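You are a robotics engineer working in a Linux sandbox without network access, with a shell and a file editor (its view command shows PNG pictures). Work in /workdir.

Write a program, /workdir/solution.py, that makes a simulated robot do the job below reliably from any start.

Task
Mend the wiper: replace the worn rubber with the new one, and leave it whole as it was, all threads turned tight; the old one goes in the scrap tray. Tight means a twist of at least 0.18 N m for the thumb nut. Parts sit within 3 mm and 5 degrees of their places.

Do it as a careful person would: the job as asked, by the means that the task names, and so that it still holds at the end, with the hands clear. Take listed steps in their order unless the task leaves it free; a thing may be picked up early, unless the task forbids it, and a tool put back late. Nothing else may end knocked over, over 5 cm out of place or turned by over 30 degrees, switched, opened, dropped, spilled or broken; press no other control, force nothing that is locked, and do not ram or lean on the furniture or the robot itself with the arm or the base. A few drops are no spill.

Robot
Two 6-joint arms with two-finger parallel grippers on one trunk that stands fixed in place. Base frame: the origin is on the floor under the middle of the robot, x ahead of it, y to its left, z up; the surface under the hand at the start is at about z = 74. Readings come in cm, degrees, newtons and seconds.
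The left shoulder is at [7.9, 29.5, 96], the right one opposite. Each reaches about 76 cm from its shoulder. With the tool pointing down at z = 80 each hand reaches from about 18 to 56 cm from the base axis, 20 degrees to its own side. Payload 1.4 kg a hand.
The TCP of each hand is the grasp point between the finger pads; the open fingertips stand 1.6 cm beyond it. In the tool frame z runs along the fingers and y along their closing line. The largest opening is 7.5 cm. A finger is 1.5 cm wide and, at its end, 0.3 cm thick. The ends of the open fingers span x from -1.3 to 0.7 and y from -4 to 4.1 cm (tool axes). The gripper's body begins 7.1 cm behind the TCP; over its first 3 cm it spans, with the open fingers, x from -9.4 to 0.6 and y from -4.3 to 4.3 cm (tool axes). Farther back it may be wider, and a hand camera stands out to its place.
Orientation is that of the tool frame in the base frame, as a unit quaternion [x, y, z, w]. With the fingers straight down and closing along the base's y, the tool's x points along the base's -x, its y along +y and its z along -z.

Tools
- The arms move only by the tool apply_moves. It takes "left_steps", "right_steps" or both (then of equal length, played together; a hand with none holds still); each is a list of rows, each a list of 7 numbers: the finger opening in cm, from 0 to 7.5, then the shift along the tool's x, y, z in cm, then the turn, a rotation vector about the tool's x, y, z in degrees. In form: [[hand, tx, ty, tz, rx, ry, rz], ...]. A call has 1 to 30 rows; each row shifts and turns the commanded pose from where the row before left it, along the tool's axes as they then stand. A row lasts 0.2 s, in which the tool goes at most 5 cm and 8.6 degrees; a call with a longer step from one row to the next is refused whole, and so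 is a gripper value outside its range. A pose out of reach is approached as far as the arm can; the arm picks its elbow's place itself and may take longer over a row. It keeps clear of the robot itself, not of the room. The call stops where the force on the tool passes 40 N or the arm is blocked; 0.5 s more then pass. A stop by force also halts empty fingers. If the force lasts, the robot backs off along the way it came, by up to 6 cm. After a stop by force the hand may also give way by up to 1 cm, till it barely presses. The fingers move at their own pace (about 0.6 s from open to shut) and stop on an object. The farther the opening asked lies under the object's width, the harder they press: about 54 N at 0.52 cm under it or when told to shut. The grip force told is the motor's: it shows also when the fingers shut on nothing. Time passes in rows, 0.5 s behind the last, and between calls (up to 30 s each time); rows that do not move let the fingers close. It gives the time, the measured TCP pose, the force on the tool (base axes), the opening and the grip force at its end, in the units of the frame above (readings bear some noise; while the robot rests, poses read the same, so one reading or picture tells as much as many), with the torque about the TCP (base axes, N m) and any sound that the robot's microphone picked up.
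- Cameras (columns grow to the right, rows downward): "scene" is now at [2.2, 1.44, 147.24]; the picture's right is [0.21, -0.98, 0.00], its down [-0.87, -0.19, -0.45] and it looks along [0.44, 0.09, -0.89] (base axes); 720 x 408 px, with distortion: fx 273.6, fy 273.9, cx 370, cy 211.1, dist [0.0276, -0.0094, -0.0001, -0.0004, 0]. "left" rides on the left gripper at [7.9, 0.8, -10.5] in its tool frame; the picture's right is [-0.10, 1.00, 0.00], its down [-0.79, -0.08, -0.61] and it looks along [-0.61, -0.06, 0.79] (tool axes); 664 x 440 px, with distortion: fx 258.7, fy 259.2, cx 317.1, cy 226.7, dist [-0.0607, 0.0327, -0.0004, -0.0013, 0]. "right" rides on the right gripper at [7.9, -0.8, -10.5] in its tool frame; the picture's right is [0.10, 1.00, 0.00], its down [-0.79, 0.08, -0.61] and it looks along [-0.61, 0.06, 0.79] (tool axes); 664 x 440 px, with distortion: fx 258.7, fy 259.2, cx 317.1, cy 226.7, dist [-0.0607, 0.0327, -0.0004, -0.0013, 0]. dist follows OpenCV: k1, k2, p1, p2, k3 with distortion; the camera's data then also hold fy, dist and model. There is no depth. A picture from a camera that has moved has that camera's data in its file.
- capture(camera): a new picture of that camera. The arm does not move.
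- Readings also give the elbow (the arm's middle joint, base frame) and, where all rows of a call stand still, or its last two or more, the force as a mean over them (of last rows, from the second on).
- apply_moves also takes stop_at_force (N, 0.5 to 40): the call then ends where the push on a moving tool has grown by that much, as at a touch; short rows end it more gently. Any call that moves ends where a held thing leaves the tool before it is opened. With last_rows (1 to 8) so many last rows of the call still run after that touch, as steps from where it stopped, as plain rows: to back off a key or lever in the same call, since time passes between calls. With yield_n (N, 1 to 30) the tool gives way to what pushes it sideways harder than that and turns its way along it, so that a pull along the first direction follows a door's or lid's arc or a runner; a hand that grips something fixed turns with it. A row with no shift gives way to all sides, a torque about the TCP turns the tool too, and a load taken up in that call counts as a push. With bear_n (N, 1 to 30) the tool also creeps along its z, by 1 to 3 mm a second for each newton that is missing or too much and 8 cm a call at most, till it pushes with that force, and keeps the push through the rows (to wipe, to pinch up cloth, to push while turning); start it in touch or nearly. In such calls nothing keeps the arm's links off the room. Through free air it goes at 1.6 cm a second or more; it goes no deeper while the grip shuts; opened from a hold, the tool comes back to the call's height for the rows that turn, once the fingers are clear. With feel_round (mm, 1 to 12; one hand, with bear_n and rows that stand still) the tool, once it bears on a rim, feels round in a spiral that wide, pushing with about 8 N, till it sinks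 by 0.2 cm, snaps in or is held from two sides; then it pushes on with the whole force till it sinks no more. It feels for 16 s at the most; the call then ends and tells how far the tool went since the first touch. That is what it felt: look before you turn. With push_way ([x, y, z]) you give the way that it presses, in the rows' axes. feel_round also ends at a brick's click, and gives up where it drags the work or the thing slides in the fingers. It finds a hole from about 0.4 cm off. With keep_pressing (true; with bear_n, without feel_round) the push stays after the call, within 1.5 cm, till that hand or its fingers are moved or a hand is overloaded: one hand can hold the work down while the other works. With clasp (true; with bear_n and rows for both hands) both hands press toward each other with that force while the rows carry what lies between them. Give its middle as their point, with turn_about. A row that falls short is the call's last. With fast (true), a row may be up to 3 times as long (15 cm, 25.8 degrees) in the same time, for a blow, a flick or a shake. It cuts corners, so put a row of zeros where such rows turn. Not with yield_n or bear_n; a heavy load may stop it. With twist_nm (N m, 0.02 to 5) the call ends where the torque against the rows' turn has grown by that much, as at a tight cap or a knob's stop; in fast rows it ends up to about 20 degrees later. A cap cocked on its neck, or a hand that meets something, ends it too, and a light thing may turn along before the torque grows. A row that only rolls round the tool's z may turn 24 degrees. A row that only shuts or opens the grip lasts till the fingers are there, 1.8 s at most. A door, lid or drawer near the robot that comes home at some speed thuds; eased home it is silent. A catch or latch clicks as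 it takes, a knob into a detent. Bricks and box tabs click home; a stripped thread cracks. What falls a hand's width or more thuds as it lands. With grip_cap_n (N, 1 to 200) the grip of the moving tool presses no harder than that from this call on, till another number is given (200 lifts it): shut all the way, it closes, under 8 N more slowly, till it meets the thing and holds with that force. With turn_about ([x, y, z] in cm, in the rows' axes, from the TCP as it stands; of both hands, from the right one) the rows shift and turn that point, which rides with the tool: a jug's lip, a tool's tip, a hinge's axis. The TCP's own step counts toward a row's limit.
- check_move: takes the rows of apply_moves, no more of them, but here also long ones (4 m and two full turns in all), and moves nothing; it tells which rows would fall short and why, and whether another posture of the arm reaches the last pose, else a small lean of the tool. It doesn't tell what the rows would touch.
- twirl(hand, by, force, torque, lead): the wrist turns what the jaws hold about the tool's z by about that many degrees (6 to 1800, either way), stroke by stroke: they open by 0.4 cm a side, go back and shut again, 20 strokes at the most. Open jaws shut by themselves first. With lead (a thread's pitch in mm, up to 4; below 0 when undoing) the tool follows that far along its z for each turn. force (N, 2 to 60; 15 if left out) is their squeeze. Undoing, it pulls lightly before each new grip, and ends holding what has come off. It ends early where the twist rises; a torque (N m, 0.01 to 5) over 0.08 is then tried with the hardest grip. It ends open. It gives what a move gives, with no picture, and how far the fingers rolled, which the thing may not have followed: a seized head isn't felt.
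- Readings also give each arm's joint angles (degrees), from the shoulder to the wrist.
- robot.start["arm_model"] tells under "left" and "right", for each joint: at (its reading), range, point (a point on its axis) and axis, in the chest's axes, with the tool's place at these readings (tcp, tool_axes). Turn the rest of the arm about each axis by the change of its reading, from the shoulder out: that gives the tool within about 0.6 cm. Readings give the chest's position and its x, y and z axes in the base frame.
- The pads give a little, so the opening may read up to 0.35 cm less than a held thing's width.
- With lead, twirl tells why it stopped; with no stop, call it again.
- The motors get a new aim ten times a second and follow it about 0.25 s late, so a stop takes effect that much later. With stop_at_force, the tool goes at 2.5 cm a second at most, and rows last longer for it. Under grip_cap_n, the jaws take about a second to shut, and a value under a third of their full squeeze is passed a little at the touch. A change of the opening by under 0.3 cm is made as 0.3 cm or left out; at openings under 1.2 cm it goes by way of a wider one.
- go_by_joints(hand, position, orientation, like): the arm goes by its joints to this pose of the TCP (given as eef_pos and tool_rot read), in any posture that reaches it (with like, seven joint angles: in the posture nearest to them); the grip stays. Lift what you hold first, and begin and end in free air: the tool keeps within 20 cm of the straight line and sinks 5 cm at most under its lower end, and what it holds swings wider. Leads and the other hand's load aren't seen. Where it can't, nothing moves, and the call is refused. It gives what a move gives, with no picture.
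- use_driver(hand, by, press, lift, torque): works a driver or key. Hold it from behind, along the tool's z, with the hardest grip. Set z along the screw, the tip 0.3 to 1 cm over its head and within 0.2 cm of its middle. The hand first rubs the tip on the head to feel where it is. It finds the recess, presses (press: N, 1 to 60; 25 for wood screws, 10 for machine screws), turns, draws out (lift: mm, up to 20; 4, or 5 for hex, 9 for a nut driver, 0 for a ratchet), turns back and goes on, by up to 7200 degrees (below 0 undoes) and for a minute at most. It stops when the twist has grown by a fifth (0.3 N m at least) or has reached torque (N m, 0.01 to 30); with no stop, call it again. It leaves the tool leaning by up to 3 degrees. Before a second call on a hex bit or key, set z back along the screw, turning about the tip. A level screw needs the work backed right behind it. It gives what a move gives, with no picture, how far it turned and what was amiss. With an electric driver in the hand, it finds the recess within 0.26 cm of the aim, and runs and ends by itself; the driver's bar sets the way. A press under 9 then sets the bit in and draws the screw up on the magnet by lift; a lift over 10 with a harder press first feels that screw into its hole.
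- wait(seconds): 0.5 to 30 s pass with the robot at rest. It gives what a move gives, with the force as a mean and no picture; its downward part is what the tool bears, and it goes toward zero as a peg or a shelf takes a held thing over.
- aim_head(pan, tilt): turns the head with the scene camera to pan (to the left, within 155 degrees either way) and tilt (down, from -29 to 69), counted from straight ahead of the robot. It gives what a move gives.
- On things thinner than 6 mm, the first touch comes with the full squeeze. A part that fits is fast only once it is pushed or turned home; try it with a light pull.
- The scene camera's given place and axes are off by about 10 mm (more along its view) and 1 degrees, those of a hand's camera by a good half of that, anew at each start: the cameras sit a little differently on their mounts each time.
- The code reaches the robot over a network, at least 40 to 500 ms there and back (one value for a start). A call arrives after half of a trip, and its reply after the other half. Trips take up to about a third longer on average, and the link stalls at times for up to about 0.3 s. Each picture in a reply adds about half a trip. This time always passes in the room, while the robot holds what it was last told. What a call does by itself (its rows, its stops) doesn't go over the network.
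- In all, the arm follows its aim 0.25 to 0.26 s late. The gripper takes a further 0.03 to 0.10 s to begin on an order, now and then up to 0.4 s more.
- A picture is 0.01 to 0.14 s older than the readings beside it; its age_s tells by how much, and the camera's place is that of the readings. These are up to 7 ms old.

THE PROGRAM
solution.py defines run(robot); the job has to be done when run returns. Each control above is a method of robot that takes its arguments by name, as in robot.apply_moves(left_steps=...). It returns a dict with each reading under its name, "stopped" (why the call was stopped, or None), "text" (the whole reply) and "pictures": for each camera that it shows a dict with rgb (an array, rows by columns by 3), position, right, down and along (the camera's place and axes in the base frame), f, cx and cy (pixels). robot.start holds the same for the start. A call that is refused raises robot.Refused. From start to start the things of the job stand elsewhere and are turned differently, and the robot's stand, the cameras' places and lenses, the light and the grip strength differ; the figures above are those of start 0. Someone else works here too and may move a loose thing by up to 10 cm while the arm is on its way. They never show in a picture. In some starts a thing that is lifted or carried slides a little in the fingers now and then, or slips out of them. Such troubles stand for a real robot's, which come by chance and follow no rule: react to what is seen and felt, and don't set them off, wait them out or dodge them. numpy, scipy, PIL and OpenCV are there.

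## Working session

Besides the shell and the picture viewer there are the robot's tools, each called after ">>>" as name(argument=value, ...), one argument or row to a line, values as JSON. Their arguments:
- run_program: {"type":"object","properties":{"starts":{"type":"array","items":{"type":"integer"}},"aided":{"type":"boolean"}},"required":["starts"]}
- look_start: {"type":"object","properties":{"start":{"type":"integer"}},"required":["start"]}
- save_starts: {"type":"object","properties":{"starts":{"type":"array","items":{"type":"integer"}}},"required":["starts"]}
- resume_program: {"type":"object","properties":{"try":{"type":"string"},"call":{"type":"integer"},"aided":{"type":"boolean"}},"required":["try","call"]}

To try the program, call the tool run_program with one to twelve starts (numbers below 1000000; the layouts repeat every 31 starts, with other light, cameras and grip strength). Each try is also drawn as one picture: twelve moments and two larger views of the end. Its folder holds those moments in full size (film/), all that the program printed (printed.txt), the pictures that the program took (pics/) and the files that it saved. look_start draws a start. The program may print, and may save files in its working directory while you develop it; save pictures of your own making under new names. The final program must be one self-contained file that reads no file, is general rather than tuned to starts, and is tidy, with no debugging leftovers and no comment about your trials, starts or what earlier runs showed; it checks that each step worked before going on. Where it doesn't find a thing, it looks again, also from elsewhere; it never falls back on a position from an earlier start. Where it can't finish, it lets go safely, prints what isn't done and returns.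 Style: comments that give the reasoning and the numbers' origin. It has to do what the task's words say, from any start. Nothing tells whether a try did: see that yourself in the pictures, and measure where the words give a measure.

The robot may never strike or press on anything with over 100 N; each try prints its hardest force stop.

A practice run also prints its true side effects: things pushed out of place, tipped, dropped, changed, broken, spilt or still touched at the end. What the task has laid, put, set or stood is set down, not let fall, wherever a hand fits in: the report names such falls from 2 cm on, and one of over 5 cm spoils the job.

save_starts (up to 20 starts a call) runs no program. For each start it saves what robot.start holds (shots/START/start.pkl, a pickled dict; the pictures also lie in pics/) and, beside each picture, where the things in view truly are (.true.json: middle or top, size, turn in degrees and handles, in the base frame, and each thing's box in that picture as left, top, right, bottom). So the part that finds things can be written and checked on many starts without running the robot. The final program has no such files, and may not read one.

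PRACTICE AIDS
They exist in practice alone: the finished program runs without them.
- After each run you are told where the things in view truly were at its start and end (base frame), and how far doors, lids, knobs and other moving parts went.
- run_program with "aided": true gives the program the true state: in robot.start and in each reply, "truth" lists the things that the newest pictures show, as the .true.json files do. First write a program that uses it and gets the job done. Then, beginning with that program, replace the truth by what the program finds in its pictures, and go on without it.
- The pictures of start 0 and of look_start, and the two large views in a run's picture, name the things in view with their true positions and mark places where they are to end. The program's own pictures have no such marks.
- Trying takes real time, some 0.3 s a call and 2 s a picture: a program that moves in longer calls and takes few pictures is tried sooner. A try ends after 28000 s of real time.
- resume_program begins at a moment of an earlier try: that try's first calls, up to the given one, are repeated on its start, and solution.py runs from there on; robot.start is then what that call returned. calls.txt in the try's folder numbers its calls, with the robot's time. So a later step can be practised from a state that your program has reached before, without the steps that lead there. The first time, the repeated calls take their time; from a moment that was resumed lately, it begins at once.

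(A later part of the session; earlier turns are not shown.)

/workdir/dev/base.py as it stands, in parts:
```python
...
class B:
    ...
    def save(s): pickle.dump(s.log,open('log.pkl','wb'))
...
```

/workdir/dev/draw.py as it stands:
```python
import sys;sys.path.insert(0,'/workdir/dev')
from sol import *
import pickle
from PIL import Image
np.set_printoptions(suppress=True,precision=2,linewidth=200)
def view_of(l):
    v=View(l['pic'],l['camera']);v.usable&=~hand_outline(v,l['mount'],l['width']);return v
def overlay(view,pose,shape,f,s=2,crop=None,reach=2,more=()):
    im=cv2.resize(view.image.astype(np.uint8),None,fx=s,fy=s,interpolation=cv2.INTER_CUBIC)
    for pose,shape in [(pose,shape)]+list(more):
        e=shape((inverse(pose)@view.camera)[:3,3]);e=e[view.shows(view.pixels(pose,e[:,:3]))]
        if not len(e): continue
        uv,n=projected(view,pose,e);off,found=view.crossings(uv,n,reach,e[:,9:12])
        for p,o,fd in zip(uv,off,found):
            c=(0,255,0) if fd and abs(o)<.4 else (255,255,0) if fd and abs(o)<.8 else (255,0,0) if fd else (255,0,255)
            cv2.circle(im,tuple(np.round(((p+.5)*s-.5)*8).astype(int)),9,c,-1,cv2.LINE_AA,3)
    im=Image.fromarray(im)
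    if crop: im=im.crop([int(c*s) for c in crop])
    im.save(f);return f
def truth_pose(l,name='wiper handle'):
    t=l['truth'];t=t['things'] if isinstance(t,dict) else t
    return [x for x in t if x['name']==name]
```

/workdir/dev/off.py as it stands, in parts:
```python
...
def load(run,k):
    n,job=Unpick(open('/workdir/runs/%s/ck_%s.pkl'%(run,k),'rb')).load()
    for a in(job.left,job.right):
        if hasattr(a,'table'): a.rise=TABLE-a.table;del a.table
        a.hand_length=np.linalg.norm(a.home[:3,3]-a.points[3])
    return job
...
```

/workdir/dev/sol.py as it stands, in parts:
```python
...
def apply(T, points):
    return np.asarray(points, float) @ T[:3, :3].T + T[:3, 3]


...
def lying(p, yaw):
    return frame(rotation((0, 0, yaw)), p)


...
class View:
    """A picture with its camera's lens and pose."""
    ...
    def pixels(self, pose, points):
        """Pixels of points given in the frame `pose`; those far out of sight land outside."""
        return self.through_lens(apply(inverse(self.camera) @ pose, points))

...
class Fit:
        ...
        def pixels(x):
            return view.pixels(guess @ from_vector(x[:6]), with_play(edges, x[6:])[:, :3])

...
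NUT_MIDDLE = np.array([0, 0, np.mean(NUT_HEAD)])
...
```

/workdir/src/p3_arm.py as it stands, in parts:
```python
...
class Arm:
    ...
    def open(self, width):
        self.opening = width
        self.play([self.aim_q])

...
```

```bash
cd /workdir; for d in runs/062_*; do echo "## $d $(tail -1 $d/notes.txt | cut -c1-60)"; grep "TROUBLE\|DROPPED\|GAVE\|FAILED\|   >" $d/notes.txt | cut -c1-230; done
```

```text
## runs/062_start10 277|453 == end 3
   > 128 apply_moves stopped in row 6 (right hand): the held thing left the tool; the commanded pose is now the measured one
128|228 TROUBLE Stuck('the right hand is stopped or has lost the thumb nut') play:887 < ease:917 < follow:943 < travel:1116 < carry:1352 < put:1367 < lay_aside:1393 < keep_aside:1742 < take_off_nut:1755 < <lambda>:1523
128|228 DROPPED thumb nut 0.0 [ 29.43 -13.61  78.72]
   > 150 apply_moves stopped in row 1 (right hand): the held thing left the tool; the commanded pose is now the measured one
150|258 TROUBLE Stuck('the right hand is stopped or has lost the thumb nut') play:887 < ease:917 < follow:943 < travel:1116 < carry:1352 < put:1367 < lay_aside:1393 < pick_up:1481 < keep_aside:1747 < take_off_nut:1755 < <lambda>:1
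150|258 DROPPED thumb nut 0.0 [ 31.32 -10.38  79.29]
   > 172 apply_moves stopped in row 5 (right hand): the held thing left the tool; the commanded pose is now the measured one
172|291 TROUBLE Stuck('the right hand is stopped or has lost the thumb nut') play:887 < ease:917 < follow:943 < travel:1116 < carry:1352 < put:1367 < lay_aside:1393 < pick_up:1481 < keep_aside:1747 < take_off_nut:1755 < <lambda>:1
172|291 DROPPED thumb nut 0.0 [ 26.96 -17.83  78.87]
190|318 TROUBLE Stuck('the thumb nut is no longer where it was') take:1294 < pick_up_stray_nut:1439 < pick_up:1478 < keep_aside:1747 < take_off_nut:1755 < <lambda>:1523
242|396 TROUBLE Stuck('the thumb nut is no longer where it was') take:1294 < pick_up:1470 < keep_aside:1747 < take_off_nut:1755 < <lambda>:1523
274|447 TROUBLE Stuck('the thumb nut is no longer where it was') take:1294 < pick_up:1470 < keep_aside:1747 < take_off_nut:1755 < <lambda>:1523
274|447 GAVE UP
## runs/062_start13 765|1232 == end 14
   > 260 apply_moves stopped in row 14 (left hand): the held thing left the tool; the commanded pose is now the measured one
260|454 TROUBLE Stuck('the left hand is stopped or has lost the clamp bar') play:887 < ease:917 < follow:943 < travel:1116 < carry:1352 < put:1367 < lay_aside:1393 < keep_aside:1742 < take_off_bar:1768
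260|454 DROPPED clamp bar 0.0 [32.34 24.87 77.44]
   > 402 apply_moves stopped in row 5 (left hand): the held thing left the tool; the commanded pose is now the measured one
402|652 TROUBLE Stuck('the left hand is stopped or has lost the clamp bar') play:887 < ease:917 < follow:943 < glide:946 < travel:1115 < carry:1352 < look_past:1810 < seek_studs:1835 < fit_strip:1854 < <lambda>:1532
402|652 DROPPED clamp bar 0.0 [31.69 31.01 77.51]
   > 425 apply_moves stopped in row 6 (left hand): the held thing left the tool; the commanded pose is now the measured one
425|682 TROUBLE Stuck('the left hand is stopped or has lost the clamp bar') play:887 < ease:917 < follow:943 < travel:1116 < carry:1352 < look_past:1810 < seek_studs:1835 < fit_strip:1854 < <lambda>:1532
425|682 DROPPED clamp bar 0.0 [30.99 19.91 77.23]
## runs/062_start18 697|1328 == end 14
## runs/062_start19 662|1159 == end 14
## runs/062_start21 965|1694 == end 14
   > 132 apply_moves stopped in row 7 (right hand): the held thing left the tool; the commanded pose is now the measured one
132|266 TROUBLE Stuck('the right hand is stopped or has lost the thumb nut') play:887 < ease:917 < follow:943 < travel:1116 < carry:1352 < put:1367 < lay_aside:1393 < keep_aside:1742 < take_off_nut:1755 < <lambda>:1523
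132|266 DROPPED thumb nut 0.0 [ 28.55 -15.23  78.82]
658|1170 TROUBLE Stuck('the fingers have not come down beside the thumb nut') touch_down:1315 < take:1297 < pick_up:1470 < start_nut:1868 < fit_nut:1883 < <lambda>:1523
762|1335 TROUBLE Stuck('the thumb nut does not come to lie within reach') pick_up:1483 < start_nut:1868 < fit_nut:1883 < <lambda>:1523
## runs/062_start24 850|1514 == end 14
## runs/062_start26 1037|1680 == end 14
   > 222 apply_moves stopped in row 5 (left hand): the held thing left the tool; the commanded pose is now the measured one
222|407 TROUBLE Stuck('the left hand is stopped or has lost the thumb nut') play:887 < ease:917 < follow:943 < travel:1116 < carry:1352 < put:1367 < lay_aside:1393 < keep_aside:1742 < take_off_nut:1755 < <lambda>:1523
222|407 DROPPED thumb nut 0.0 [29.29 13.94 78.74]
   > 244 apply_moves stopped in row 23 (left hand): the held thing left the tool; the commanded pose is now the measured one
244|444 TROUBLE Stuck('the left hand is stopped or has lost the thumb nut') play:887 < ease:917 < follow:943 < travel:1116 < carry:1352 < put:1367 < lay_aside:1393 < pick_up:1481 < keep_aside:1747 < take_off_nut:1755 < <lambda>:15
244|444 DROPPED thumb nut 0.0 [30.85 29.36 79.03]
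298|521 TROUBLE Stuck('the left hand has missed the thumb nut') take:1303 < pick_up_stray_nut:1439 < pick_up:1478 < keep_aside:1747 < take_off_nut:1755 < <lambda>:1523
445|730 TROUBLE Stuck('the left hand has missed the thumb nut') take:1303 < pick_up_stray_nut:1439 < pick_up:1478 < keep_aside:1747 < take_off_nut:1755 < <lambda>:1523
   > 457 apply_moves stopped in row 14 (left hand): the arm was blocked (arm near the robot's body); the commanded pose is now the measured one
457|752 TROUBLE Stuck('the left arm is stopped on its way') travel:1119 < take:1288 < pick_up_stray_nut:1439 < pick_up:1478 < keep_aside:1747 < take_off_nut:1755 < <lambda>:1523
## runs/062_start27 965|1539 == end 14
   > 413 apply_moves stopped in row 5 (right hand): the held thing left the tool; the commanded pose is now the measured one
413|692 TROUBLE Stuck('the right hand is stopped or has lost the thumb nut') play:887 < ease:917 < follow:943 < glide:946 < travel:1115 < carry:1352 < look_past:1810 < seek_studs:1835 < start_nut:1871 < fit_nut:1883 < <lambda>:152
413|692 DROPPED thumb nut 0.0 [ 28.08 -16.9   78.56]
796|1256 TROUBLE Stuck('the left arm cannot reach that far') play:874 < trim:982 < poise:1016 < land:1021 < land:1828 < seek_studs:1841 < start_nut:1871 < fit_nut:1883 < <lambda>:1523
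## runs/062_start28 726|1154 == end 14
## runs/062_start29 741|1255 == end 14
371|641 TROUBLE Stuck('the clamp bar is no longer where it was') take:1294 < pick_up:1470 < fit_strip:1851 < <lambda>:1532
## runs/062_start30 274|532 == end 5
245|492 TROUBLE Stuck('there is no room for the clamp bar') free_place:1280 < resting_places:1377 < lay_aside:1393 < keep_aside:1742 < take_off_bar:1768
245|492 DROPPED clamp bar 2.13 [30.76  8.22 76.44]
252|504 TROUBLE Stuck('there is no room for the clamp bar') free_place:1280 < resting_places:1377 < pick_up:1480 < keep_aside:1747 < take_off_bar:1768
257|510 TROUBLE Stuck('there is no room for the clamp bar') free_place:1280 < resting_places:1377 < pick_up:1480 < keep_aside:1747 < take_off_bar:1768
262|515 TROUBLE Stuck('there is no room for the clamp bar') free_place:1280 < resting_places:1377 < pick_up:1480 < keep_aside:1747 < take_off_bar:1768
267|520 TROUBLE Stuck('there is no room for the clamp bar') free_place:1280 < resting_places:1377 < pick_up:1480 < keep_aside:1747 < take_off_bar:1768
272|527 TROUBLE Stuck('there is no room for the clamp bar') free_place:1280 < resting_places:1377 < pick_up:1480 < keep_aside:1747 < take_off_bar:1768
272|527 GAVE UP
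## runs/062_start6 449|716 == end 6
   > 240 apply_moves stopped in row 10 (left hand): the held thing left the tool; the commanded pose is now the measured one
240|406 TROUBLE Stuck('the left hand is stopped or has lost the clamp bar') play:887 < ease:917 < follow:943 < travel:1116 < carry:1352 < put:1367 < lay_aside:1393 < keep_aside:1742 < take_off_bar:1768
240|406 DROPPED clamp bar 0.0 [33.13 20.77 77.52]
   > 258 apply_moves stopped in row 5 (left hand): the held thing left the tool; the commanded pose is now the measured one
258|429 TROUBLE Stuck('the left hand is stopped or has lost the clamp bar') play:887 < ease:917 < follow:943 < travel:1116 < carry:1352 < put:1367 < lay_aside:1393 < pick_up:1481 < keep_aside:1747 < take_off_bar:1768
258|429 DROPPED clamp bar 0.0 [32.64 23.57 78.69]
325|517 TROUBLE Stuck('the scrap tray is no longer where it was') scrap_worn_rubber:1797
379|597 TROUBLE Stuck('the left hand cannot find the worn rubber') find:1219 < in_tray:1776 < scrap_worn_rubber:1799
396|624 TROUBLE Stuck('the left hand cannot find the worn rubber') find:1219 < in_tray:1776 < scrap_worn_rubber:1791
413|653 TROUBLE Stuck('the left hand cannot find the worn rubber') find:1219 < in_tray:1776 < scrap_worn_rubber:1791
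430|682 TROUBLE Stuck('the left hand cannot find the worn rubber') find:1219 < in_tray:1776 < scrap_worn_rubber:1791
447|711 TROUBLE Stuck('the left hand cannot find the worn rubber') find:1219 < in_tray:1776 < scrap_worn_rubber:1791
447|711 GAVE UP
```

```bash
cd /workdir; sed -n '/^128|/,$p' runs/062_start10/notes.txt | cut -c1-170
```

```text
128|228 TROUBLE Stuck('the right hand is stopped or has lost the thumb nut') play:887 < ease:917 < follow:943 < travel:1116 < carry:1352 < put:1367 < lay_aside:1393 < kee
128|228 DROPPED thumb nut 0.0 [ 29.43 -13.61  78.72]
134|234 sight thumb nut [  2.25   3.99   0.93  22.27 -36.31  -1.08] 0.81 26
136|237 sight thumb nut [-0.41 -0.44  1.73  0.78 -8.28  0.03] 0.66 21
136|237 examine [ 0.13 -0.07  0.99] True
   T; wiper [35.2, 0.4, 75.8] y-89 t0; thumb [32.2, 6.4, 77.2] y-89 t0; thumb [30.0, -9.8, 76.4] y-76 t17
138|241 sight thumb nut [  0.49   0.08  -0.37  18.9  -33.42  -1.49] 0.84 27
140|244 sight thumb nut [ 0.05  0.12  0.48 -0.06 -7.78 -0.  ] 0.66 21
140|244 examine [ 0.11 -0.08  0.99] True
140|244 stray [ 0.11 -0.08  0.99] [ 30.57 -10.33  75.79] [ 30.29 -10.33  77.89  -0.55 170.     0.05] -2.2185185164856476
   T; thumb [32.2, 6.4, 77.2] y-89 t0; thumb [30.0, -9.8, 76.4] y-76 t17
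142|248 sight thumb nut [  1.17  -0.2   -0.25   7.32 -39.4  -43.76] 0.84 27
144|250 sight thumb nut [  0.82  -0.13   0.23   9.45 -43.95 -42.88] 0.84 27
146|254 took thumb nut 2.3 [-0.17  0.18  0.14 -0.07  0.09  0.31]
148|256 load thumb nut [ 0.03 -0.28  0.09  5.74  7.17 -0.05] 0.77 17
   > 150 apply_moves stopped in row 1 (right hand): the held thing left the tool; the commanded pose is now the measured one
150|258 TROUBLE Stuck('the right hand is stopped or has lost the thumb nut') play:887 < ease:917 < follow:943 < travel:1116 < carry:1352 < put:1367 < lay_aside:1393 < pic
150|258 DROPPED thumb nut 0.0 [ 31.32 -10.38  79.29]
156|264 sight thumb nut [-0.62  0.54  1.52  6.44 -1.83  0.03] 0.84 27
158|266 sight thumb nut [  1.22   0.71   0.05  22.87 -39.11  -1.18] 0.75 24
158|266 examine [ 0.71 -0.05  0.7 ] True
   T; wiper [35.2, 0.4, 75.8] y-89 t0; thumb [32.2, 6.4, 77.2] y-89 t0; thumb [30.2, -9.4, 76.4] y-67 t19
160|270 sight thumb nut [-0.57 -0.46  0.8   8.54 -2.01  0.  ] 0.78 25
162|273 sight thumb nut [  1.56   1.14  -0.88  20.86 -41.01  -2.3 ] 0.78 25
162|273 examine [ 0.71 -0.1   0.69] True
162|273 stray [ 0.71 -0.1   0.69] [31.98 -9.04 74.22] [  32.23   -8.92   76.33   37.93 -165.94    3.32] 56.00967703490577
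   T; thumb [32.2, 6.4, 77.2] y-89 t0; thumb [30.2, -9.4, 76.4] y-67 t19
164|276 sight thumb nut [-1.46 -1.25  2.11  2.55 -6.6  -0.01] 0.62 20
166|280 sight thumb nut [  0.66  -0.28  -0.3   -7.16 -41.72 -86.45] 0.66 25
168|286 took thumb nut 2.58 [-0.06 -0.14  0.12 -0.44  0.02  0.36]
170|287 load thumb nut [-0.38  0.01 -0.44  1.29 10.49  0.08] 0.79 19
   > 172 apply_moves stopped in row 5 (right hand): the held thing left the tool; the commanded pose is now the measured one
172|291 TROUBLE Stuck('the right hand is stopped or has lost the thumb nut') play:887 < ease:917 < follow:943 < travel:1116 < carry:1352 < put:1367 < lay_aside:1393 < pic
172|291 DROPPED thumb nut 0.0 [ 26.96 -17.83  78.87]
178|297 sight thumb nut [ 4.58 -1.31 -1.62 -1.62  9.   -0.03] 0.84 27
180|300 sight thumb nut [   0.78    0.14    1.13  -11.17 -176.31    0.46] 0.65 35
180|300 examine [ 0.06  0.01 -1.  ] True
   T; wiper [35.2, 0.7, 75.8] y-90 t0; thumb [32.2, 6.7, 77.2] y-90 t0; thumb [30.4, -18.6, 74.7] y154 t180
182|304 sight thumb nut [-0.2  -0.08 -1.16 -4.89 10.8   0.  ] 1.00 32
184|306 sight thumb nut [ 0.39  0.31 -0.78 -3.3   4.09  0.09] 0.79 30
184|306 examine [-0.07 -0.06  1.  ] False
186|309 sight thumb nut [   0.44    0.46    0.95  -12.46 -179.14    3.4 ] 0.68 30
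186|309 examine [ 0.01  0.04 -1.  ] True
186|309 stray [ 0.01  0.04 -1.  ] [ 30.95 -19.34  73.52] [  30.95  -19.62   75.62 -121.64 -122.43  -10.64] -167.8638648069556
   T; thumb [32.2, 6.7, 77.2] y-90 t0; thumb [30.4, -18.6, 74.7] y154 t180
188|316 sight thumb nut [ 0.1   0.07 -0.83  4.27  4.45  0.  ] 0.91 29
190|318 sight thumb nut [  -0.91   -0.04    1.59 -165.87   11.33  -68.92] 0.52 28
190|318 TROUBLE Stuck('the thumb nut is no longer where it was') take:1294 < pick_up_stray_nut:1439 < pick_up:1478 < keep_aside:1747 < take_off_nut:1755 < <lambda>:1523
194|325 sight thumb nut [  -0.29   -0.43    1.77  -12.48 -179.47    0.08] 0.57 25
   T; wiper [35.2, 0.7, 75.8] y-90 t0; thumb [32.2, 6.7, 77.2] y-90 t0; thumb [30.4, -18.6, 74.7] y154 t180
196|327 sight thumb nut [ 0.5   0.07 -1.23 -5.79 10.92 -0.01] 1.00 32
198|330 sight thumb nut [   0.54    0.3     1.01  -12.27 -176.37   -2.32] 0.75 33
198|330 examine [ 0.06 -0.03 -1.  ] True
198|330 stray [ 0.06 -0.03 -1.  ] [ 31.01 -19.23  73.55] [  31.01  -18.95   75.65  122.46 -121.67   10.71] -168.25619158055036
   T; thumb [32.2, 6.7, 77.2] y-90 t0; thumb [30.4, -18.6, 74.7] y154 t180
200|335 sight thumb nut [-0.13  0.08 -0.99 -7.6  -2.79  0.01] 1.00 32
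202|337 sight thumb nut [-0.05  0.23 -0.21  0.03  0.03  0.  ] 0.62 20
204|341 took thumb nut 2.31 [0.01 0.01 0.07 0.12 0.37 0.11]
206|343 load thumb nut [ 0.04 -0.17 -0.41 -9.84 -0.73 -0.07] 0.73 16
210|349 load thumb nut [ 0.    0.03  0.07  0.09 -0.15  0.  ] 0.77 17
211|350 put thumb nut [ 0.16  0.1  -0.29  0.19 -0.28  0.19]
216|355 sight thumb nut [ 0.61  0.44 -1.7  -5.76 10.16 -0.01] 1.00 32
218|358 sight thumb nut [   0.11    0.42    0.93 -161.58  -78.74   -0.34] 0.70 31
218|358 examine [ 0. -0. -1.] True
218|358 stray [ 0. -0. -1.] [ 28.47 -16.68  73.48] [ 28.47 -16.68  75.61  89.5  156.17  -0.  ] 179.766124014742
   T; thumb [32.2, 6.7, 77.2] y-90 t0; thumb [27.8, -16.1, 74.7] y98 t180
220|364 sight thumb nut [ 0.13 -0.29 -1.11  8.93  7.32 -0.02] 0.88 28
222|367 sight thumb nut [ 0.1  -0.19 -0.69  0.01 -0.    0.  ] 0.78 25
224|371 took thumb nut 2.32 [-0.1  -0.12  0.21 -0.22  0.46 -0.11]
226|372 load thumb nut [-0.1   0.12  0.06 -0.25  0.31  0.  ] 0.74 17
230|379 load thumb nut [ 0.01  0.    0.02  0.01  0.08 -0.  ] 0.78 18
231|380 put thumb nut [-0.01 -0.03 -0.37 -0.17  0.3  -0.1 ]
236|385 sight thumb nut [ 0.13  0.4  -1.52 -3.07  6.36 -0.03] 0.91 29
238|388 sight thumb nut [ 0.45  0.56 -1.05 -0.12  0.52  0.  ] 0.78 25
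238|388 examine [-0.01  0.    1.  ] False
240|392 sight thumb nut [ 0.83 -0.14 -1.51  8.67 15.45  0.11] 0.74 28
240|392 examine [-0.17  0.25  0.95] False
242|396 sight thumb nut [ -0.72  -0.63  -0.35 -23.19  38.6   -0.06] 0.55 24
242|396 TROUBLE Stuck('the thumb nut is no longer where it was') take:1294 < pick_up:1470 < keep_aside:1747 < take_off_nut:1755 < <lambda>:1523
246|401 sight thumb nut [ -0.81  -0.48  -0.07 -23.15  38.54  -0.  ] 0.56 24
   T; wiper [35.2, 0.7, 75.8] y-90 t0; thumb [32.2, 6.7, 77.2] y-90 t0; thumb [27.4, -16.2, 74.7] y-172 t180
248|403 sight thumb nut [ 0.5   0.29 -1.79 -6.39  7.86  0.02] 0.88 28
250|406 sight thumb nut [   0.36    0.39    1.09   91.28 -151.99   -0.51] 0.70 31
250|406 examine [-0.05  0.01 -1.  ] True
250|406 stray [-0.05  0.01 -1.  ] [ 28.11 -16.83  73.53] [  28.11  -16.83   75.66 -156.17   89.5     0.  ] -179.69830046990114
   T; thumb [32.2, 6.7, 77.2] y-90 t0; thumb [27.4, -16.2, 74.7] y-172 t180
252|410 sight thumb nut [  -0.25    0.25    1.22   92.54 -154.09    1.41] 0.80 35
254|412 sight thumb nut [  -0.19    0.12    1.78   92.46 -153.96    0.32] 0.73 32
256|418 took thumb nut 2.32 [ 0.02 -0.11  0.18 -0.3   0.37 -0.28]
258|420 load thumb nut [-0.05 -0.05  0.02  0.18 -0.14  0.  ] 0.65 15
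262|429 load thumb nut [-0.01 -0.03  0.08  0.23  0.37 -0.  ] 0.73 16
263|431 put thumb nut [-0.47  0.1   0.03 -0.12  1.15  0.37]
268|437 sight thumb nut [ 0.25  0.38 -1.62 -1.47 11.52  0.03] 0.91 29
270|440 sight thumb nut [ 0.39  0.24 -0.98 -4.54  3.01 -0.22] 0.76 29
270|440 examine [-0.05 -0.08  1.  ] False
272|445 sight thumb nut [ 0.74 -0.36 -1.51 15.39  9.75  0.01] 0.76 29
272|445 examine [-0.16  0.27  0.95] False
274|447 sight thumb nut [ -0.79   0.61   0.2   33.95  85.41 -35.13] 0.52 24
274|447 TROUBLE Stuck('the thumb nut is no longer where it was') take:1294 < pick_up:1470 < keep_aside:1747 < take_off_nut:1755 < <lambda>:1523
274|447 GAVE UP
277|453 == end 3
```

```bash
cd /workdir/dev; cat off.py; cat > nutset.py <<'EOF'
# collect all sightings of loose nuts with truth
from off import *
import glob
D=[]
for r in sorted(glob.glob('/workdir/runs/05[5-9]_*')+glob.glob('/workdir/runs/06*')):
    try: L=pickle.load(open(r+'/log.pkl','rb'))
    except Exception: continue
    for l in L:
        g=l.get('guess');fallen=True
        if g is None:
            s=[s for s in l.get('sights',[]) if s['thing']=='thumb nut']
            if not s: continue
            s=s[0];g=lying(apply(s['fit'][0],NUT_MIDDLE)*[1,1,0]+[0,0,74],0) if s['fit'] else s['pose'];fallen=bool(s['fallen'])
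        T=truth_pose(l,'thumb nut')
        if not T: continue
        tr=min(T,key=lambda x:np.linalg.norm(np.array(x['centre'][:2])-g[:2,3]))
        if np.linalg.norm(np.array(tr['centre'][:2])-g[:2,3])>3.5: continue
        d={k:l[k] for k in('n','arm','q','mount','width','pic','camera')};d.update(run=r.split('/')[-1],guess=g,centre=tr['centre'],tilt=tr['tilt'],fallen=fallen);D.append(d)
pickle.dump(D,open('/tmp/nutset.pkl','wb'))
import collections
print(len(D),collections.Counter((d['tilt'],d['centre'][2]) for d in D).most_common())
EOF
python3 nutset.py
```

```text
from draw import *
import sol
class Unpick(pickle.Unpickler):
    def persistent_load(s,i): return None if i=='spy' else getattr(sol,i)
def load(run,k):
    n,job=Unpick(open('/workdir/runs/%s/ck_%s.pkl'%(run,k),'rb')).load()
    for a in(job.left,job.right):
        if hasattr(a,'table'): a.rise=TABLE-a.table;del a.table
        a.hand_length=np.linalg.norm(a.home[:3,3]-a.points[3])
    return job
sol.note=lambda *a:None
sol.truth=lambda *a:None
566 [((0, 74.7), 367), ((180, 74.7), 63), ((0, 77.2), 53), ((90, 75.2), 25), ((42, 75.0), 19), ((137, 76.2), 10), ((0, 77.3), 10), ((17, 76.4), 6), ((19, 76.4), 6), ((104, 75.9), 4), ((106, 76.0), 3)]
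```

```bash
cd /workdir; sed -n '/^222|407/,/== 5/p' runs/062_start26/notes.txt | grep -v "sight\|load" | cut -c1-150; echo; sed -n '/== 9/,/^790/p' runs/062_start21/notes.txt | grep -v "sight wiper\|load" | cut -c1-150 | head -100
```

```text
222|407 TROUBLE Stuck('the left hand is stopped or has lost the thumb nut') play:887 < ease:917 < follow:943 < travel:1116 < carry:1352 < put:1367 < l
222|407 DROPPED thumb nut 0.0 [29.29 13.94 78.74]
230|418 examine [ 0.01 -0.   -1.  ] True
   T; wiper [35.4, -0.7, 75.8] y-90 t0; thumb [32.1, 5.5, 79.1] y-43 t1; thumb [29.6, -17.3, 74.7] y-127 t0
234|425 examine [ 0.02 -0.   -1.  ] True
234|425 stray [ 0.02 -0.   -1.  ] [25.48 10.88 73.5 ] [ 25.47  11.15  75.6  120.71 123.28 -10.56] 170.71401563651386
   T; thumb [32.1, 5.5, 79.1] y-43 t1; thumb [29.6, -17.3, 74.7] y-127 t0
240|434 took thumb nut 2.48 [-0.04  0.08  0.17  0.19  0.44 -0.05]
   > 244 apply_moves stopped in row 23 (left hand): the held thing left the tool; the commanded pose is now the measured one
244|444 TROUBLE Stuck('the left hand is stopped or has lost the thumb nut') play:887 < ease:917 < follow:943 < travel:1116 < carry:1352 < put:1367 < l
244|444 DROPPED thumb nut 0.0 [30.85 29.36 79.03]
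   T; wiper [35.4, -0.7, 75.8] y-90 t0; thumb [25.2, 10.1, 80.0] y-128 t180; thumb [29.6, -17.3, 74.7] y-127 t0
252|455 stray [-0.64  0.04  0.77] [26.44 28.7  74.17] [  26.75   29.16   76.2    76.14 -142.78   13.43] 59.59026353509291
   T; thumb [25.2, 10.1, 80.0] y-128 t180; thumb [29.6, -17.3, 74.7] y-127 t0
268|477 took thumb nut 2.48 [-0.13 -0.05  0.35 -0.96  1.63 -0.26]
275|487 put thumb nut [-0.29 -0.36 -0.17 -1.12  0.86 -0.85]
282|498 examine [ 0.    0.01 -1.  ] True
282|498 stray [ 0.    0.01 -1.  ] [30.4  30.06 73.48] [  30.9    30.97   75.24   72.97 -123.35   26.56] -140.22721987225222
   T; thumb [30.5, 29.7, 74.7] y101 t180; thumb [29.6, -17.3, 74.7] y-127 t0
298|521 took thumb nut 0.0 [ 0.3   0.02  1.03 -0.66  0.58 -0.13]
298|521 TROUBLE Stuck('the left hand has missed the thumb nut') take:1303 < pick_up_stray_nut:1439 < pick_up:1478 < keep_aside:1747 < take_off_nut:175
305|531 examine [ 0.02  0.01 -1.  ] True
   T; wiper [35.4, -0.7, 75.8] y-90 t0; thumb [30.5, 29.7, 74.7] y101 t180; thumb [29.6, -17.3, 74.7] y-127 t0
309|537 examine [ 0.03  0.01 -1.  ] True
309|537 stray [ 0.03  0.01 -1.  ] [29.76 28.79 73.5 ] [  30.26   29.69   75.26   72.97 -123.35   26.56] -138.95230894166693
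   T; thumb [30.5, 29.7, 74.7] y101 t180; thumb [29.6, -17.3, 74.7] y-127 t0
325|559 took thumb nut 2.28 [ 0.08  0.09  1.05 -0.45  1.4  -0.7 ]
332|569 put thumb nut [-0.36  0.04 -0.11  0.21  1.13  0.05]
339|580 examine [ 0.01  0.01 -1.  ] True
339|580 stray [ 0.01  0.01 -1.  ] [30.6  30.72 73.48] [  31.1    31.62   75.24   72.97 -123.35   26.56] -140.00560737175218
   T; thumb [30.6, 29.1, 75.4] y124 t120; thumb [29.6, -17.3, 74.7] y-127 t0
355|601 took thumb nut 2.28 [ 0.    0.13  1.12 -0.77  1.52 -0.11]
362|612 put thumb nut [-0.31 -0.02 -0.14  0.05  0.69  0.15]
369|623 examine [ 0.01 -0.01 -1.  ] True
369|623 stray [ 0.01 -0.01 -1.  ] [30.54 30.87 73.49] [  31.04   31.78   75.24   72.97 -123.35   26.56] -139.2509450343803
   T; thumb [30.5, 30.5, 74.7] y156 t180; thumb [29.6, -17.3, 74.7] y-127 t0
385|644 took thumb nut 2.28 [ 0.05  0.01  1.11 -0.73  1.45 -0.45]
392|654 put thumb nut [-0.23  0.07 -0.16  0.24  0.86  0.4 ]
399|665 examine [ 0.01  0.   -1.  ] True
399|665 stray [ 0.01  0.   -1.  ] [30.69 30.75 73.49] [  31.19   31.65   75.24   72.97 -123.35   26.56] -139.76332291111785
   T; thumb [30.7, 30.3, 74.7] y-158 t180; thumb [29.6, -17.3, 74.7] y-127 t0
415|687 took thumb nut 2.28 [ 0.05  0.05  1.16 -0.82  1.56 -0.55]
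422|697 put thumb nut [-0.32  0.04 -0.13  0.15  0.92  0.03]
429|709 examine [ 0.02  0.   -1.  ] True
429|709 stray [ 0.02  0.   -1.  ] [30.43 30.68 73.49] [  30.93   31.58   75.25   72.97 -123.35   26.56] -139.76184445337836
   T; thumb [30.5, 30.3, 74.7] y-115 t180; thumb [29.6, -17.3, 74.7] y-127 t0
445|730 took thumb nut 0.0 [ 0.12  0.08  1.01 -0.27  1.24 -0.35]
445|730 TROUBLE Stuck('the left hand has missed the thumb nut') take:1303 < pick_up_stray_nut:1439 < pick_up:1478 < keep_aside:1747 < take_off_nut:175
452|740 examine [ 0.01  0.   -1.  ] True
   T; wiper [35.4, -0.7, 75.8] y-90 t0; thumb [30.5, 30.3, 74.7] y-115 t180; thumb [29.6, -17.3, 74.7] y-127 t0
456|748 examine [ 0.01  0.   -1.  ] True
456|748 stray [ 0.01  0.   -1.  ] [29.77 28.67 73.49] [  29.27   27.77   75.24 -131.37  -77.71  -47.81] -140.1320337175111
   T; thumb [30.5, 30.3, 74.7] y-115 t180; thumb [29.6, -17.3, 74.7] y-127 t0
   > 457 apply_moves stopped in row 14 (left hand): the arm was blocked (arm near the robot's body); the commanded pose is now the measured one
457|752 TROUBLE Stuck('the left arm is stopped on its way') travel:1119 < take:1288 < pick_up_stray_nut:1439 < pick_up:1478 < keep_aside:1747 < take_o
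464|762 examine [ 0.01 -0.01 -1.  ] True
   T; wiper [35.4, -0.7, 75.8] y-90 t0; thumb [30.5, 30.3, 74.7] y-115 t180; thumb [29.6, -17.3, 74.7] y-127 t0
468|768 examine [ 0.01 -0.01 -1.  ] True
468|768 stray [ 0.01 -0.01 -1.  ] [29.87 28.7  73.48] [ 29.85  29.5   75.4  109.12 111.45 -29.24] 149.4515154335843
   T; thumb [30.5, 30.3, 74.7] y-115 t180; thumb [29.6, -17.3, 74.7] y-127 t0
484|793 took thumb nut 2.31 [ 0.04  0.08  0.32 -0.19  0.59  0.03]
491|807 put thumb nut [ 0.36  0.5   1.68 -0.86  0.92  1.04]
498|817 examine [0.3  0.68 0.66] True
498|817 stray [0.3  0.68 0.66] [31.76 32.55 74.24] [  32.3    32.46   76.28  -13.51 -159.48   -2.38] -28.37996346894084
   T; thumb [32.0, 32.0, 75.0] y-84 t42; thumb [29.6, -17.3, 74.7] y-127 t0
504|827 took thumb nut 2.31 [ 0.13 -0.02  0.16 -0.27 -0.12  0.27]
511|838 put thumb nut [-0.3   0.01 -0.1  -0.08  0.91 -0.21]
518|848 examine [ 0.01 -0.    1.  ] False
520|852 examine [ 0.   -0.01  1.  ] False
528|862 touch [-0.05  0.03  0.01  0.16 -0.33  0.12]
529|864 took thumb nut 2.31 [ 0.04  0.03 -0.01 -0.08  0.33 -0.14]
536|873 put thumb nut [-0.09  0.05  0.01  0.18  0.38 -0.19]
   T; wiper [35.4, -0.7, 75.8] y-90 t0; thumb [27.8, 16.5, 74.7] y-9 t0; thumb [29.6, -17.3, 74.7] y-127 t0
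541|879 == 5 take off the clamp bar

533|934 == 9 screw on the right nut
539|946 sight thumb nut [ 0.06 -0.15 -0.19 -0.01 -0.02  0.  ] 0.88 28
541|949 sight thumb nut [ 0.04  0.18 -0.06 -0.02 -0.    0.  ] 0.97 31
543|952 sight thumb nut [-0.13 -0.06  0.32 -0.01  0.   -0.  ] 0.91 29
547|958 sight thumb nut [-0.18 -0.13 -0.02 -0.03  0.02 -0.  ] 0.81 26
547|958 touch [-0.43 -0.27 -0.02 -0.25  0.22 -0.08]
551|963 sight thumb nut [-0.04  0.04 -0.02 -0.03  0.06  0.  ] 0.91 29
551|963 touch [-0.18 -0.11 -0.02  0.24 -0.43 -0.15]
552|966 took thumb nut 2.42 [ 0.16  0.12  0.03 -0.18  0.48  0.14]
562|982 peck [0.7 0. ] -0.09 2 [ 0.12  0.04 -0.09  0.84 -0.16  1.07]
579|1005 peck [0. 0.] -0.46 11 [ 0.08  0.07 -0.46  1.5   0.13  2.79]
620|1117 left 174
640|1142 twists [0.07 0.04 0.02 0.07 0.07 0.03 0.04 0.05 0.07 0.06 0.06 0.04 0.16 0.32 0.43 0.51] most 860 w 2.44
   T; wiper [35.0, 0.2, 75.8] y-91 t0; thumb [27.4, 17.1, 74.7] y-100 t0; thumb [31.8, -5.8, 77.2] y64 t0
644|1148 == 10 screw on the left nut
650|1158 sight thumb nut [ 0.1   0.2  -0.16  0.   -0.    0.  ] 0.75 24
652|1162 sight thumb nut [-5.9   6.07  0.18 -0.04 -0.01 -0.  ] 0.95 19
654|1164 sight thumb nut [-0.56  0.25  0.1   0.03  0.08 -0.  ] 0.97 31
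658|1170 sight thumb nut [0. 0. 0. 0. 0. 0.] 0.00 0
658|1170 TROUBLE Stuck('the fingers have not come down beside the thumb nut') touch_down:1315 < take:1297 < pick_up:1470 < start_nut:1868 < fit_nut:18
662|1176 sight thumb nut [ 0.51 -0.28  0.04 -0.09  1.57 -0.  ] 1.00 32
   T; wiper [35.0, 0.2, 75.8] y-91 t0; thumb [21.6, 23.2, 74.7] y-103 t0; thumb [31.8, -5.8, 77.2] y64 t0
666|1183 sight thumb nut [-0.19  0.17  0.1   0.   -0.   -0.  ] 1.00 32
666|1183 stray [-0. -0.  1.] [22.01 23.15 74.12] [  22.3    23.62   76.16   79.2  -141.29   13.96] 20.00264400056575
   T; thumb [21.6, 23.2, 74.7] y-103 t0; thumb [31.8, -5.8, 77.2] y64 t0
668|1186 sight thumb nut [-0.05 -0.2  -0.13 -0.01 -0.05  0.  ] 1.00 32
670|1189 sight thumb nut [ 0.05 -0.03  0.05  0.03 -0.02  0.  ] 0.81 26
672|1193 took thumb nut 2.3 [-0.19  0.03 -0.16  0.25  0.42 -0.16]
679|1204 put thumb nut [ 0.22 -0.06  0.55 -0.26 -0.11 -0.1 ]
684|1210 sight thumb nut [ 0.09 -0.18 -0.74 -4.42 -4.51 -0.01] 0.91 29
686|1214 sight thumb nut [   0.1     0.4     2.41 -167.24   64.02    5.55] 0.61 27
686|1214 examine [-0.01 -0.06 -1.  ] True
686|1214 stray [-0.01 -0.06 -1.  ] [28.05 17.42 74.44] [  28.75   17.8    76.36   37.13 -145.97    9.95] -151.66681171604895
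   T; thumb [27.5, 17.2, 74.7] y172 t0; thumb [31.8, -5.8, 77.2] y64 t0
688|1219 sight thumb nut [-0.16 -0.45 -0.33 -1.31  0.5   0.  ] 1.00 32
690|1222 sight thumb nut [-0.02 -0.13  0.14  0.02  0.06 -0.  ] 1.00 32
692|1227 took thumb nut 2.44 [-0.07  0.13  0.06  0.14  0.17 -0.08]
699|1237 put thumb nut [0.03 0.01 0.41 0.06 0.17 0.03]
704|1243 sight thumb nut [ 0.34 -0.38 -0.78 -2.44 -2.14 -0.01] 0.81 26
706|1247 sight thumb nut [  0.     0.96   1.49 103.72 -83.5   50.96] 0.64 28
706|1247 examine [-0.03  0.82 -0.56] True
706|1247 stray [-0.03  0.82 -0.56] [28.19 17.27 74.29] [ 28.16  17.55  76.4  113.3  129.66  -9.91] -134.400391002184
   T; thumb [27.5, 17.1, 74.7] y110 t0; thumb [31.8, -5.8, 77.2] y64 t0
708|1249 sight thumb nut [-0.03 -0.34 -0.    0.61  2.56 -0.  ] 0.81 26
710|1252 sight thumb nut [-0.1   0.17  0.06 -0.02  0.01 -0.  ] 0.78 25
712|1256 took thumb nut 2.37 [-0.09  0.08  0.05  0.08  0.31 -0.11]
719|1266 put thumb nut [-0.24  0.13 -0.02  0.57  0.87 -0.13]
724|1272 sight thumb nut [ 0.5  -0.5  -0.7  -1.58 -2.23 -0.01] 0.81 26
726|1276 sight thumb nut [  0.27   1.09   1.84 107.54 -70.89  -4.85] 0.64 28
726|1276 examine [ 0.78 -0.07 -0.63] True
726|1276 stray [ 0.78 -0.07 -0.63] [27.77 17.32 74.26] [ 27.94  17.54  76.37 157.28  76.89 -13.76] -138.72370369144647
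   T; thumb [27.1, 17.2, 74.7] y169 t0; thumb [31.8, -5.8, 77.2] y64 t0
728|1278 sight thumb nut [-0.06 -0.31 -0.32  1.21 -0.54  0.  ] 0.91 29
730|1282 sight thumb nut [ 0.01 -0.02 -0.11  0.03 -0.06 -0.  ] 0.94 30
732|1286 took thumb nut 2.32 [ 0.04  0.03 -0.02  0.09  0.16  0.06]
739|1297 put thumb nut [-0.3  -0.   -0.02  0.44  0.99 -0.2 ]
744|1303 sight thumb nut [ 0.52 -0.39 -0.64 -1.23 -1.64  0.  ] 0.81 26
746|1306 sight thumb nut [  -0.26    0.65    2.55  -76.95 -160.72    0.66] 0.55 24
746|1306 examine [-0.04  0.01  1.  ] True
746|1306 stray [-0.04  0.01  1.  ] [27.97 16.77 74.02] [  27.97   16.77   76.15 -125.65  128.89    0.  ] -1.1867340721370188
   T; thumb [27.1, 17.1, 74.7] y-97 t0; thumb [31.8, -5.8, 77.2] y64 t0
748|1312 sight thumb nut [ -0.61   1.09  -0.78  23.45  23.8  -42.94] 0.78 25
750|1315 sight thumb nut [ 0.11  0.03 -0.36 -0.47  0.99 -0.  ] 1.00 32
752|1319 took thumb nut 2.46 [-0.11  0.13 -0.11  0.14  0.32  0.03]
759|1331 put thumb nut [-0.04  0.06  0.02  0.25  0.21  0.2 ]
762|1335 TROUBLE Stuck('the thumb nut does not come to lie within reach') pick_up:1483 < start_nut:1868 < fit_nut:1883 < <lambda>:1523
766|1339 sight thumb nut [ 0.47 -0.39 -0.83 -2.35 -3.05 -0.01] 0.78 25
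768|1342 sight thumb nut [   0.07    0.5     2.48  102.92 -144.56   -6.96] 0.58 28
768|1342 examine [ 0.04 -0.08 -1.  ] True
   T; wiper [35.0, 0.1, 75.8] y-91 t0; thumb [27.4, 17.2, 74.7] y143 t0; thumb [31.8, -5.8, 77.2] y64 t0
770|1346 sight thumb nut [ 0.22 -0.55 -0.91 -0.5  -1.89  0.01] 0.81 26
772|1349 sight thumb nut [-0.13  0.4   0.35 -0.3   1.02 -0.01] 0.72 23
772|1349 examine [-0.02  0.01  1.  ] False
774|1353 sight thumb nut [ 0.   -0.11 -0.11  0.03  0.04  0.  ] 0.91 29
776|1356 sight thumb nut [ 0.04 -0.08 -0.06  0.04  0.07  0.  ] 1.00 32
780|1361 sight thumb nut [-0.04  0.04 -0.02  0.07  0.09  0.  ] 0.97 31
780|1361 touch [-0.05  0.15 -0.02  0.14 -0.45  0.03]
781|1363 took thumb nut 2.46 [ 0.04 -0.15  0.03 -0.15  0.51 -0.02]
788|1372 put thumb nut [-0.14  0.09  0.01  0.13  0.13  0.12]
793|1378 sight thumb nut [ 0.04 -0.14 -0.12  0.01 -0.01  0.  ] 0.81 26
   T; wiper [35.0, 0.1, 75.8] y-91 t0; thumb [27.2, 17.2, 74.7] y142 t0; thumb [31.8, -5.8, 77.2] y64 t0
797|1384 sight thumb nut [ 0.02  0.15 -0.17 -0.01 -0.    0.  ] 0.81 26
799|1387 sight thumb nut [ 0.05 -0.07  0.09  0.03  0.02  0.  ] 0.91 29
801|1389 sight thumb nut [-0.01 -0.03  0.04  0.08  0.06  0.  ] 0.97 31
807|1398 sight thumb nut [-0.13  0.07 -0.03  0.1   0.07 -0.  ] 1.00 32
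807|1398 touch [-0.31  0.17 -0.03 -0.08  0.16  0.11]
811|1404 sight thumb nut [-0.02 -0.   -0.03  0.06  0.09  0.  ] 0.97 31
811|1404 touch [-0.15  0.07 -0.03 -0.35 -0.31  0.13]
812|1405 took thumb nut 2.46 [ 0.15 -0.11  0.02  0.18  0.3  -0.07]
822|1421 peck [0.7 0. ] -0.03 2 [ 0.07  0.05 -0.03  0.94  0.14  0.87]
839|1445 peck [0. 0.] -0.50 11 [-0.07  0.17 -0.5   1.68  0.61  1.77]
884|1563 left 178
903|1587 twists [0.07 0.07 0.06 0.06 0.06 0.07 0.06 0.05 0.06 0.05 0.1  0.16 0.05 0.35 0.47] most 864 w 2.32
   T; wiper [34.9, 0.1, 75.8] y-91 t0; thumb [32.0, 6.2, 77.2] y153 t0; thumb [31.7, -5.8, 77.2] y64 t0
907|1592 == 11 make sure that the right nut is tight
922|1617 twists [0.23 0.31 0.41 0.39] most 344 w 2.46
926|1622 == 12 make sure that the left nut is tight
941|1645 twists [0.21 0.28 0.35 0.42] most 344 w 2.44
945|1650 == 13 put the wiper back in its place
947|1653 slid [ 22.77   7.45  -0.05   0.1    0.37 -28.58]
```

```bash
cd /workdir/dev; cat > nutshow.py <<'EOF'
from off import *
from PIL import ImageDraw
D=pickle.load(open('/tmp/nutset.pkl','rb'))
def crop(d,s=3,h=28):
    v=View(d['pic'],d['camera']);m=apply(d['guess'],NUT_MIDDLE);c=v.pixels(np.eye(4),m)
    e=d['camera'][:3,3]-m;sl=np.degrees(np.arctan2(np.linalg.norm(e[:2]),e[2]))
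    im=Image.fromarray(d['pic']['rgb']).crop((int(c[0])-h,int(c[1])-h,int(c[0])+h,int(c[1])+h)).resize((2*h*s,2*h*s),Image.BICUBIC)
    im=Image.fromarray(np.clip(np.array(im)*1.4,0,255).astype(np.uint8))
    ImageDraw.Draw(im).text((1,1),'%s %d t%d s%.0f d%.0f'%(d['run'][1:3]+'_'+d['run'][9:],d['n'],d['tilt'],sl,np.linalg.norm(e)),fill=(255,255,255));return im,sl
def sheet(ims,cols,f='/tmp/m.png'):
    w=ims[0].width;S=Image.new('RGB',(w*cols,w*((len(ims)+cols-1)//cols)))
    for i,im in enumerate(ims): S.paste(im,(i%cols*w,i//cols*w))
    S.save(f)
if __name__=='__main__':
    A=[crop(d) for d in D if d['tilt']==180];B=[crop(d) for d in D if d['tilt']==0 and d['centre'][2]<75 and d['fallen']]
    A=[a for a,s in sorted(A,key=lambda x:x[1])][::2];B=[a for a,s in sorted(B,key=lambda x:x[1])]
    B=B[::max(1,len(B)//30)]
    print(len(A),len(B));sheet(A[:30]+B[-30:],10)
EOF
python3 nutshow.py
```

```text
32 44
```

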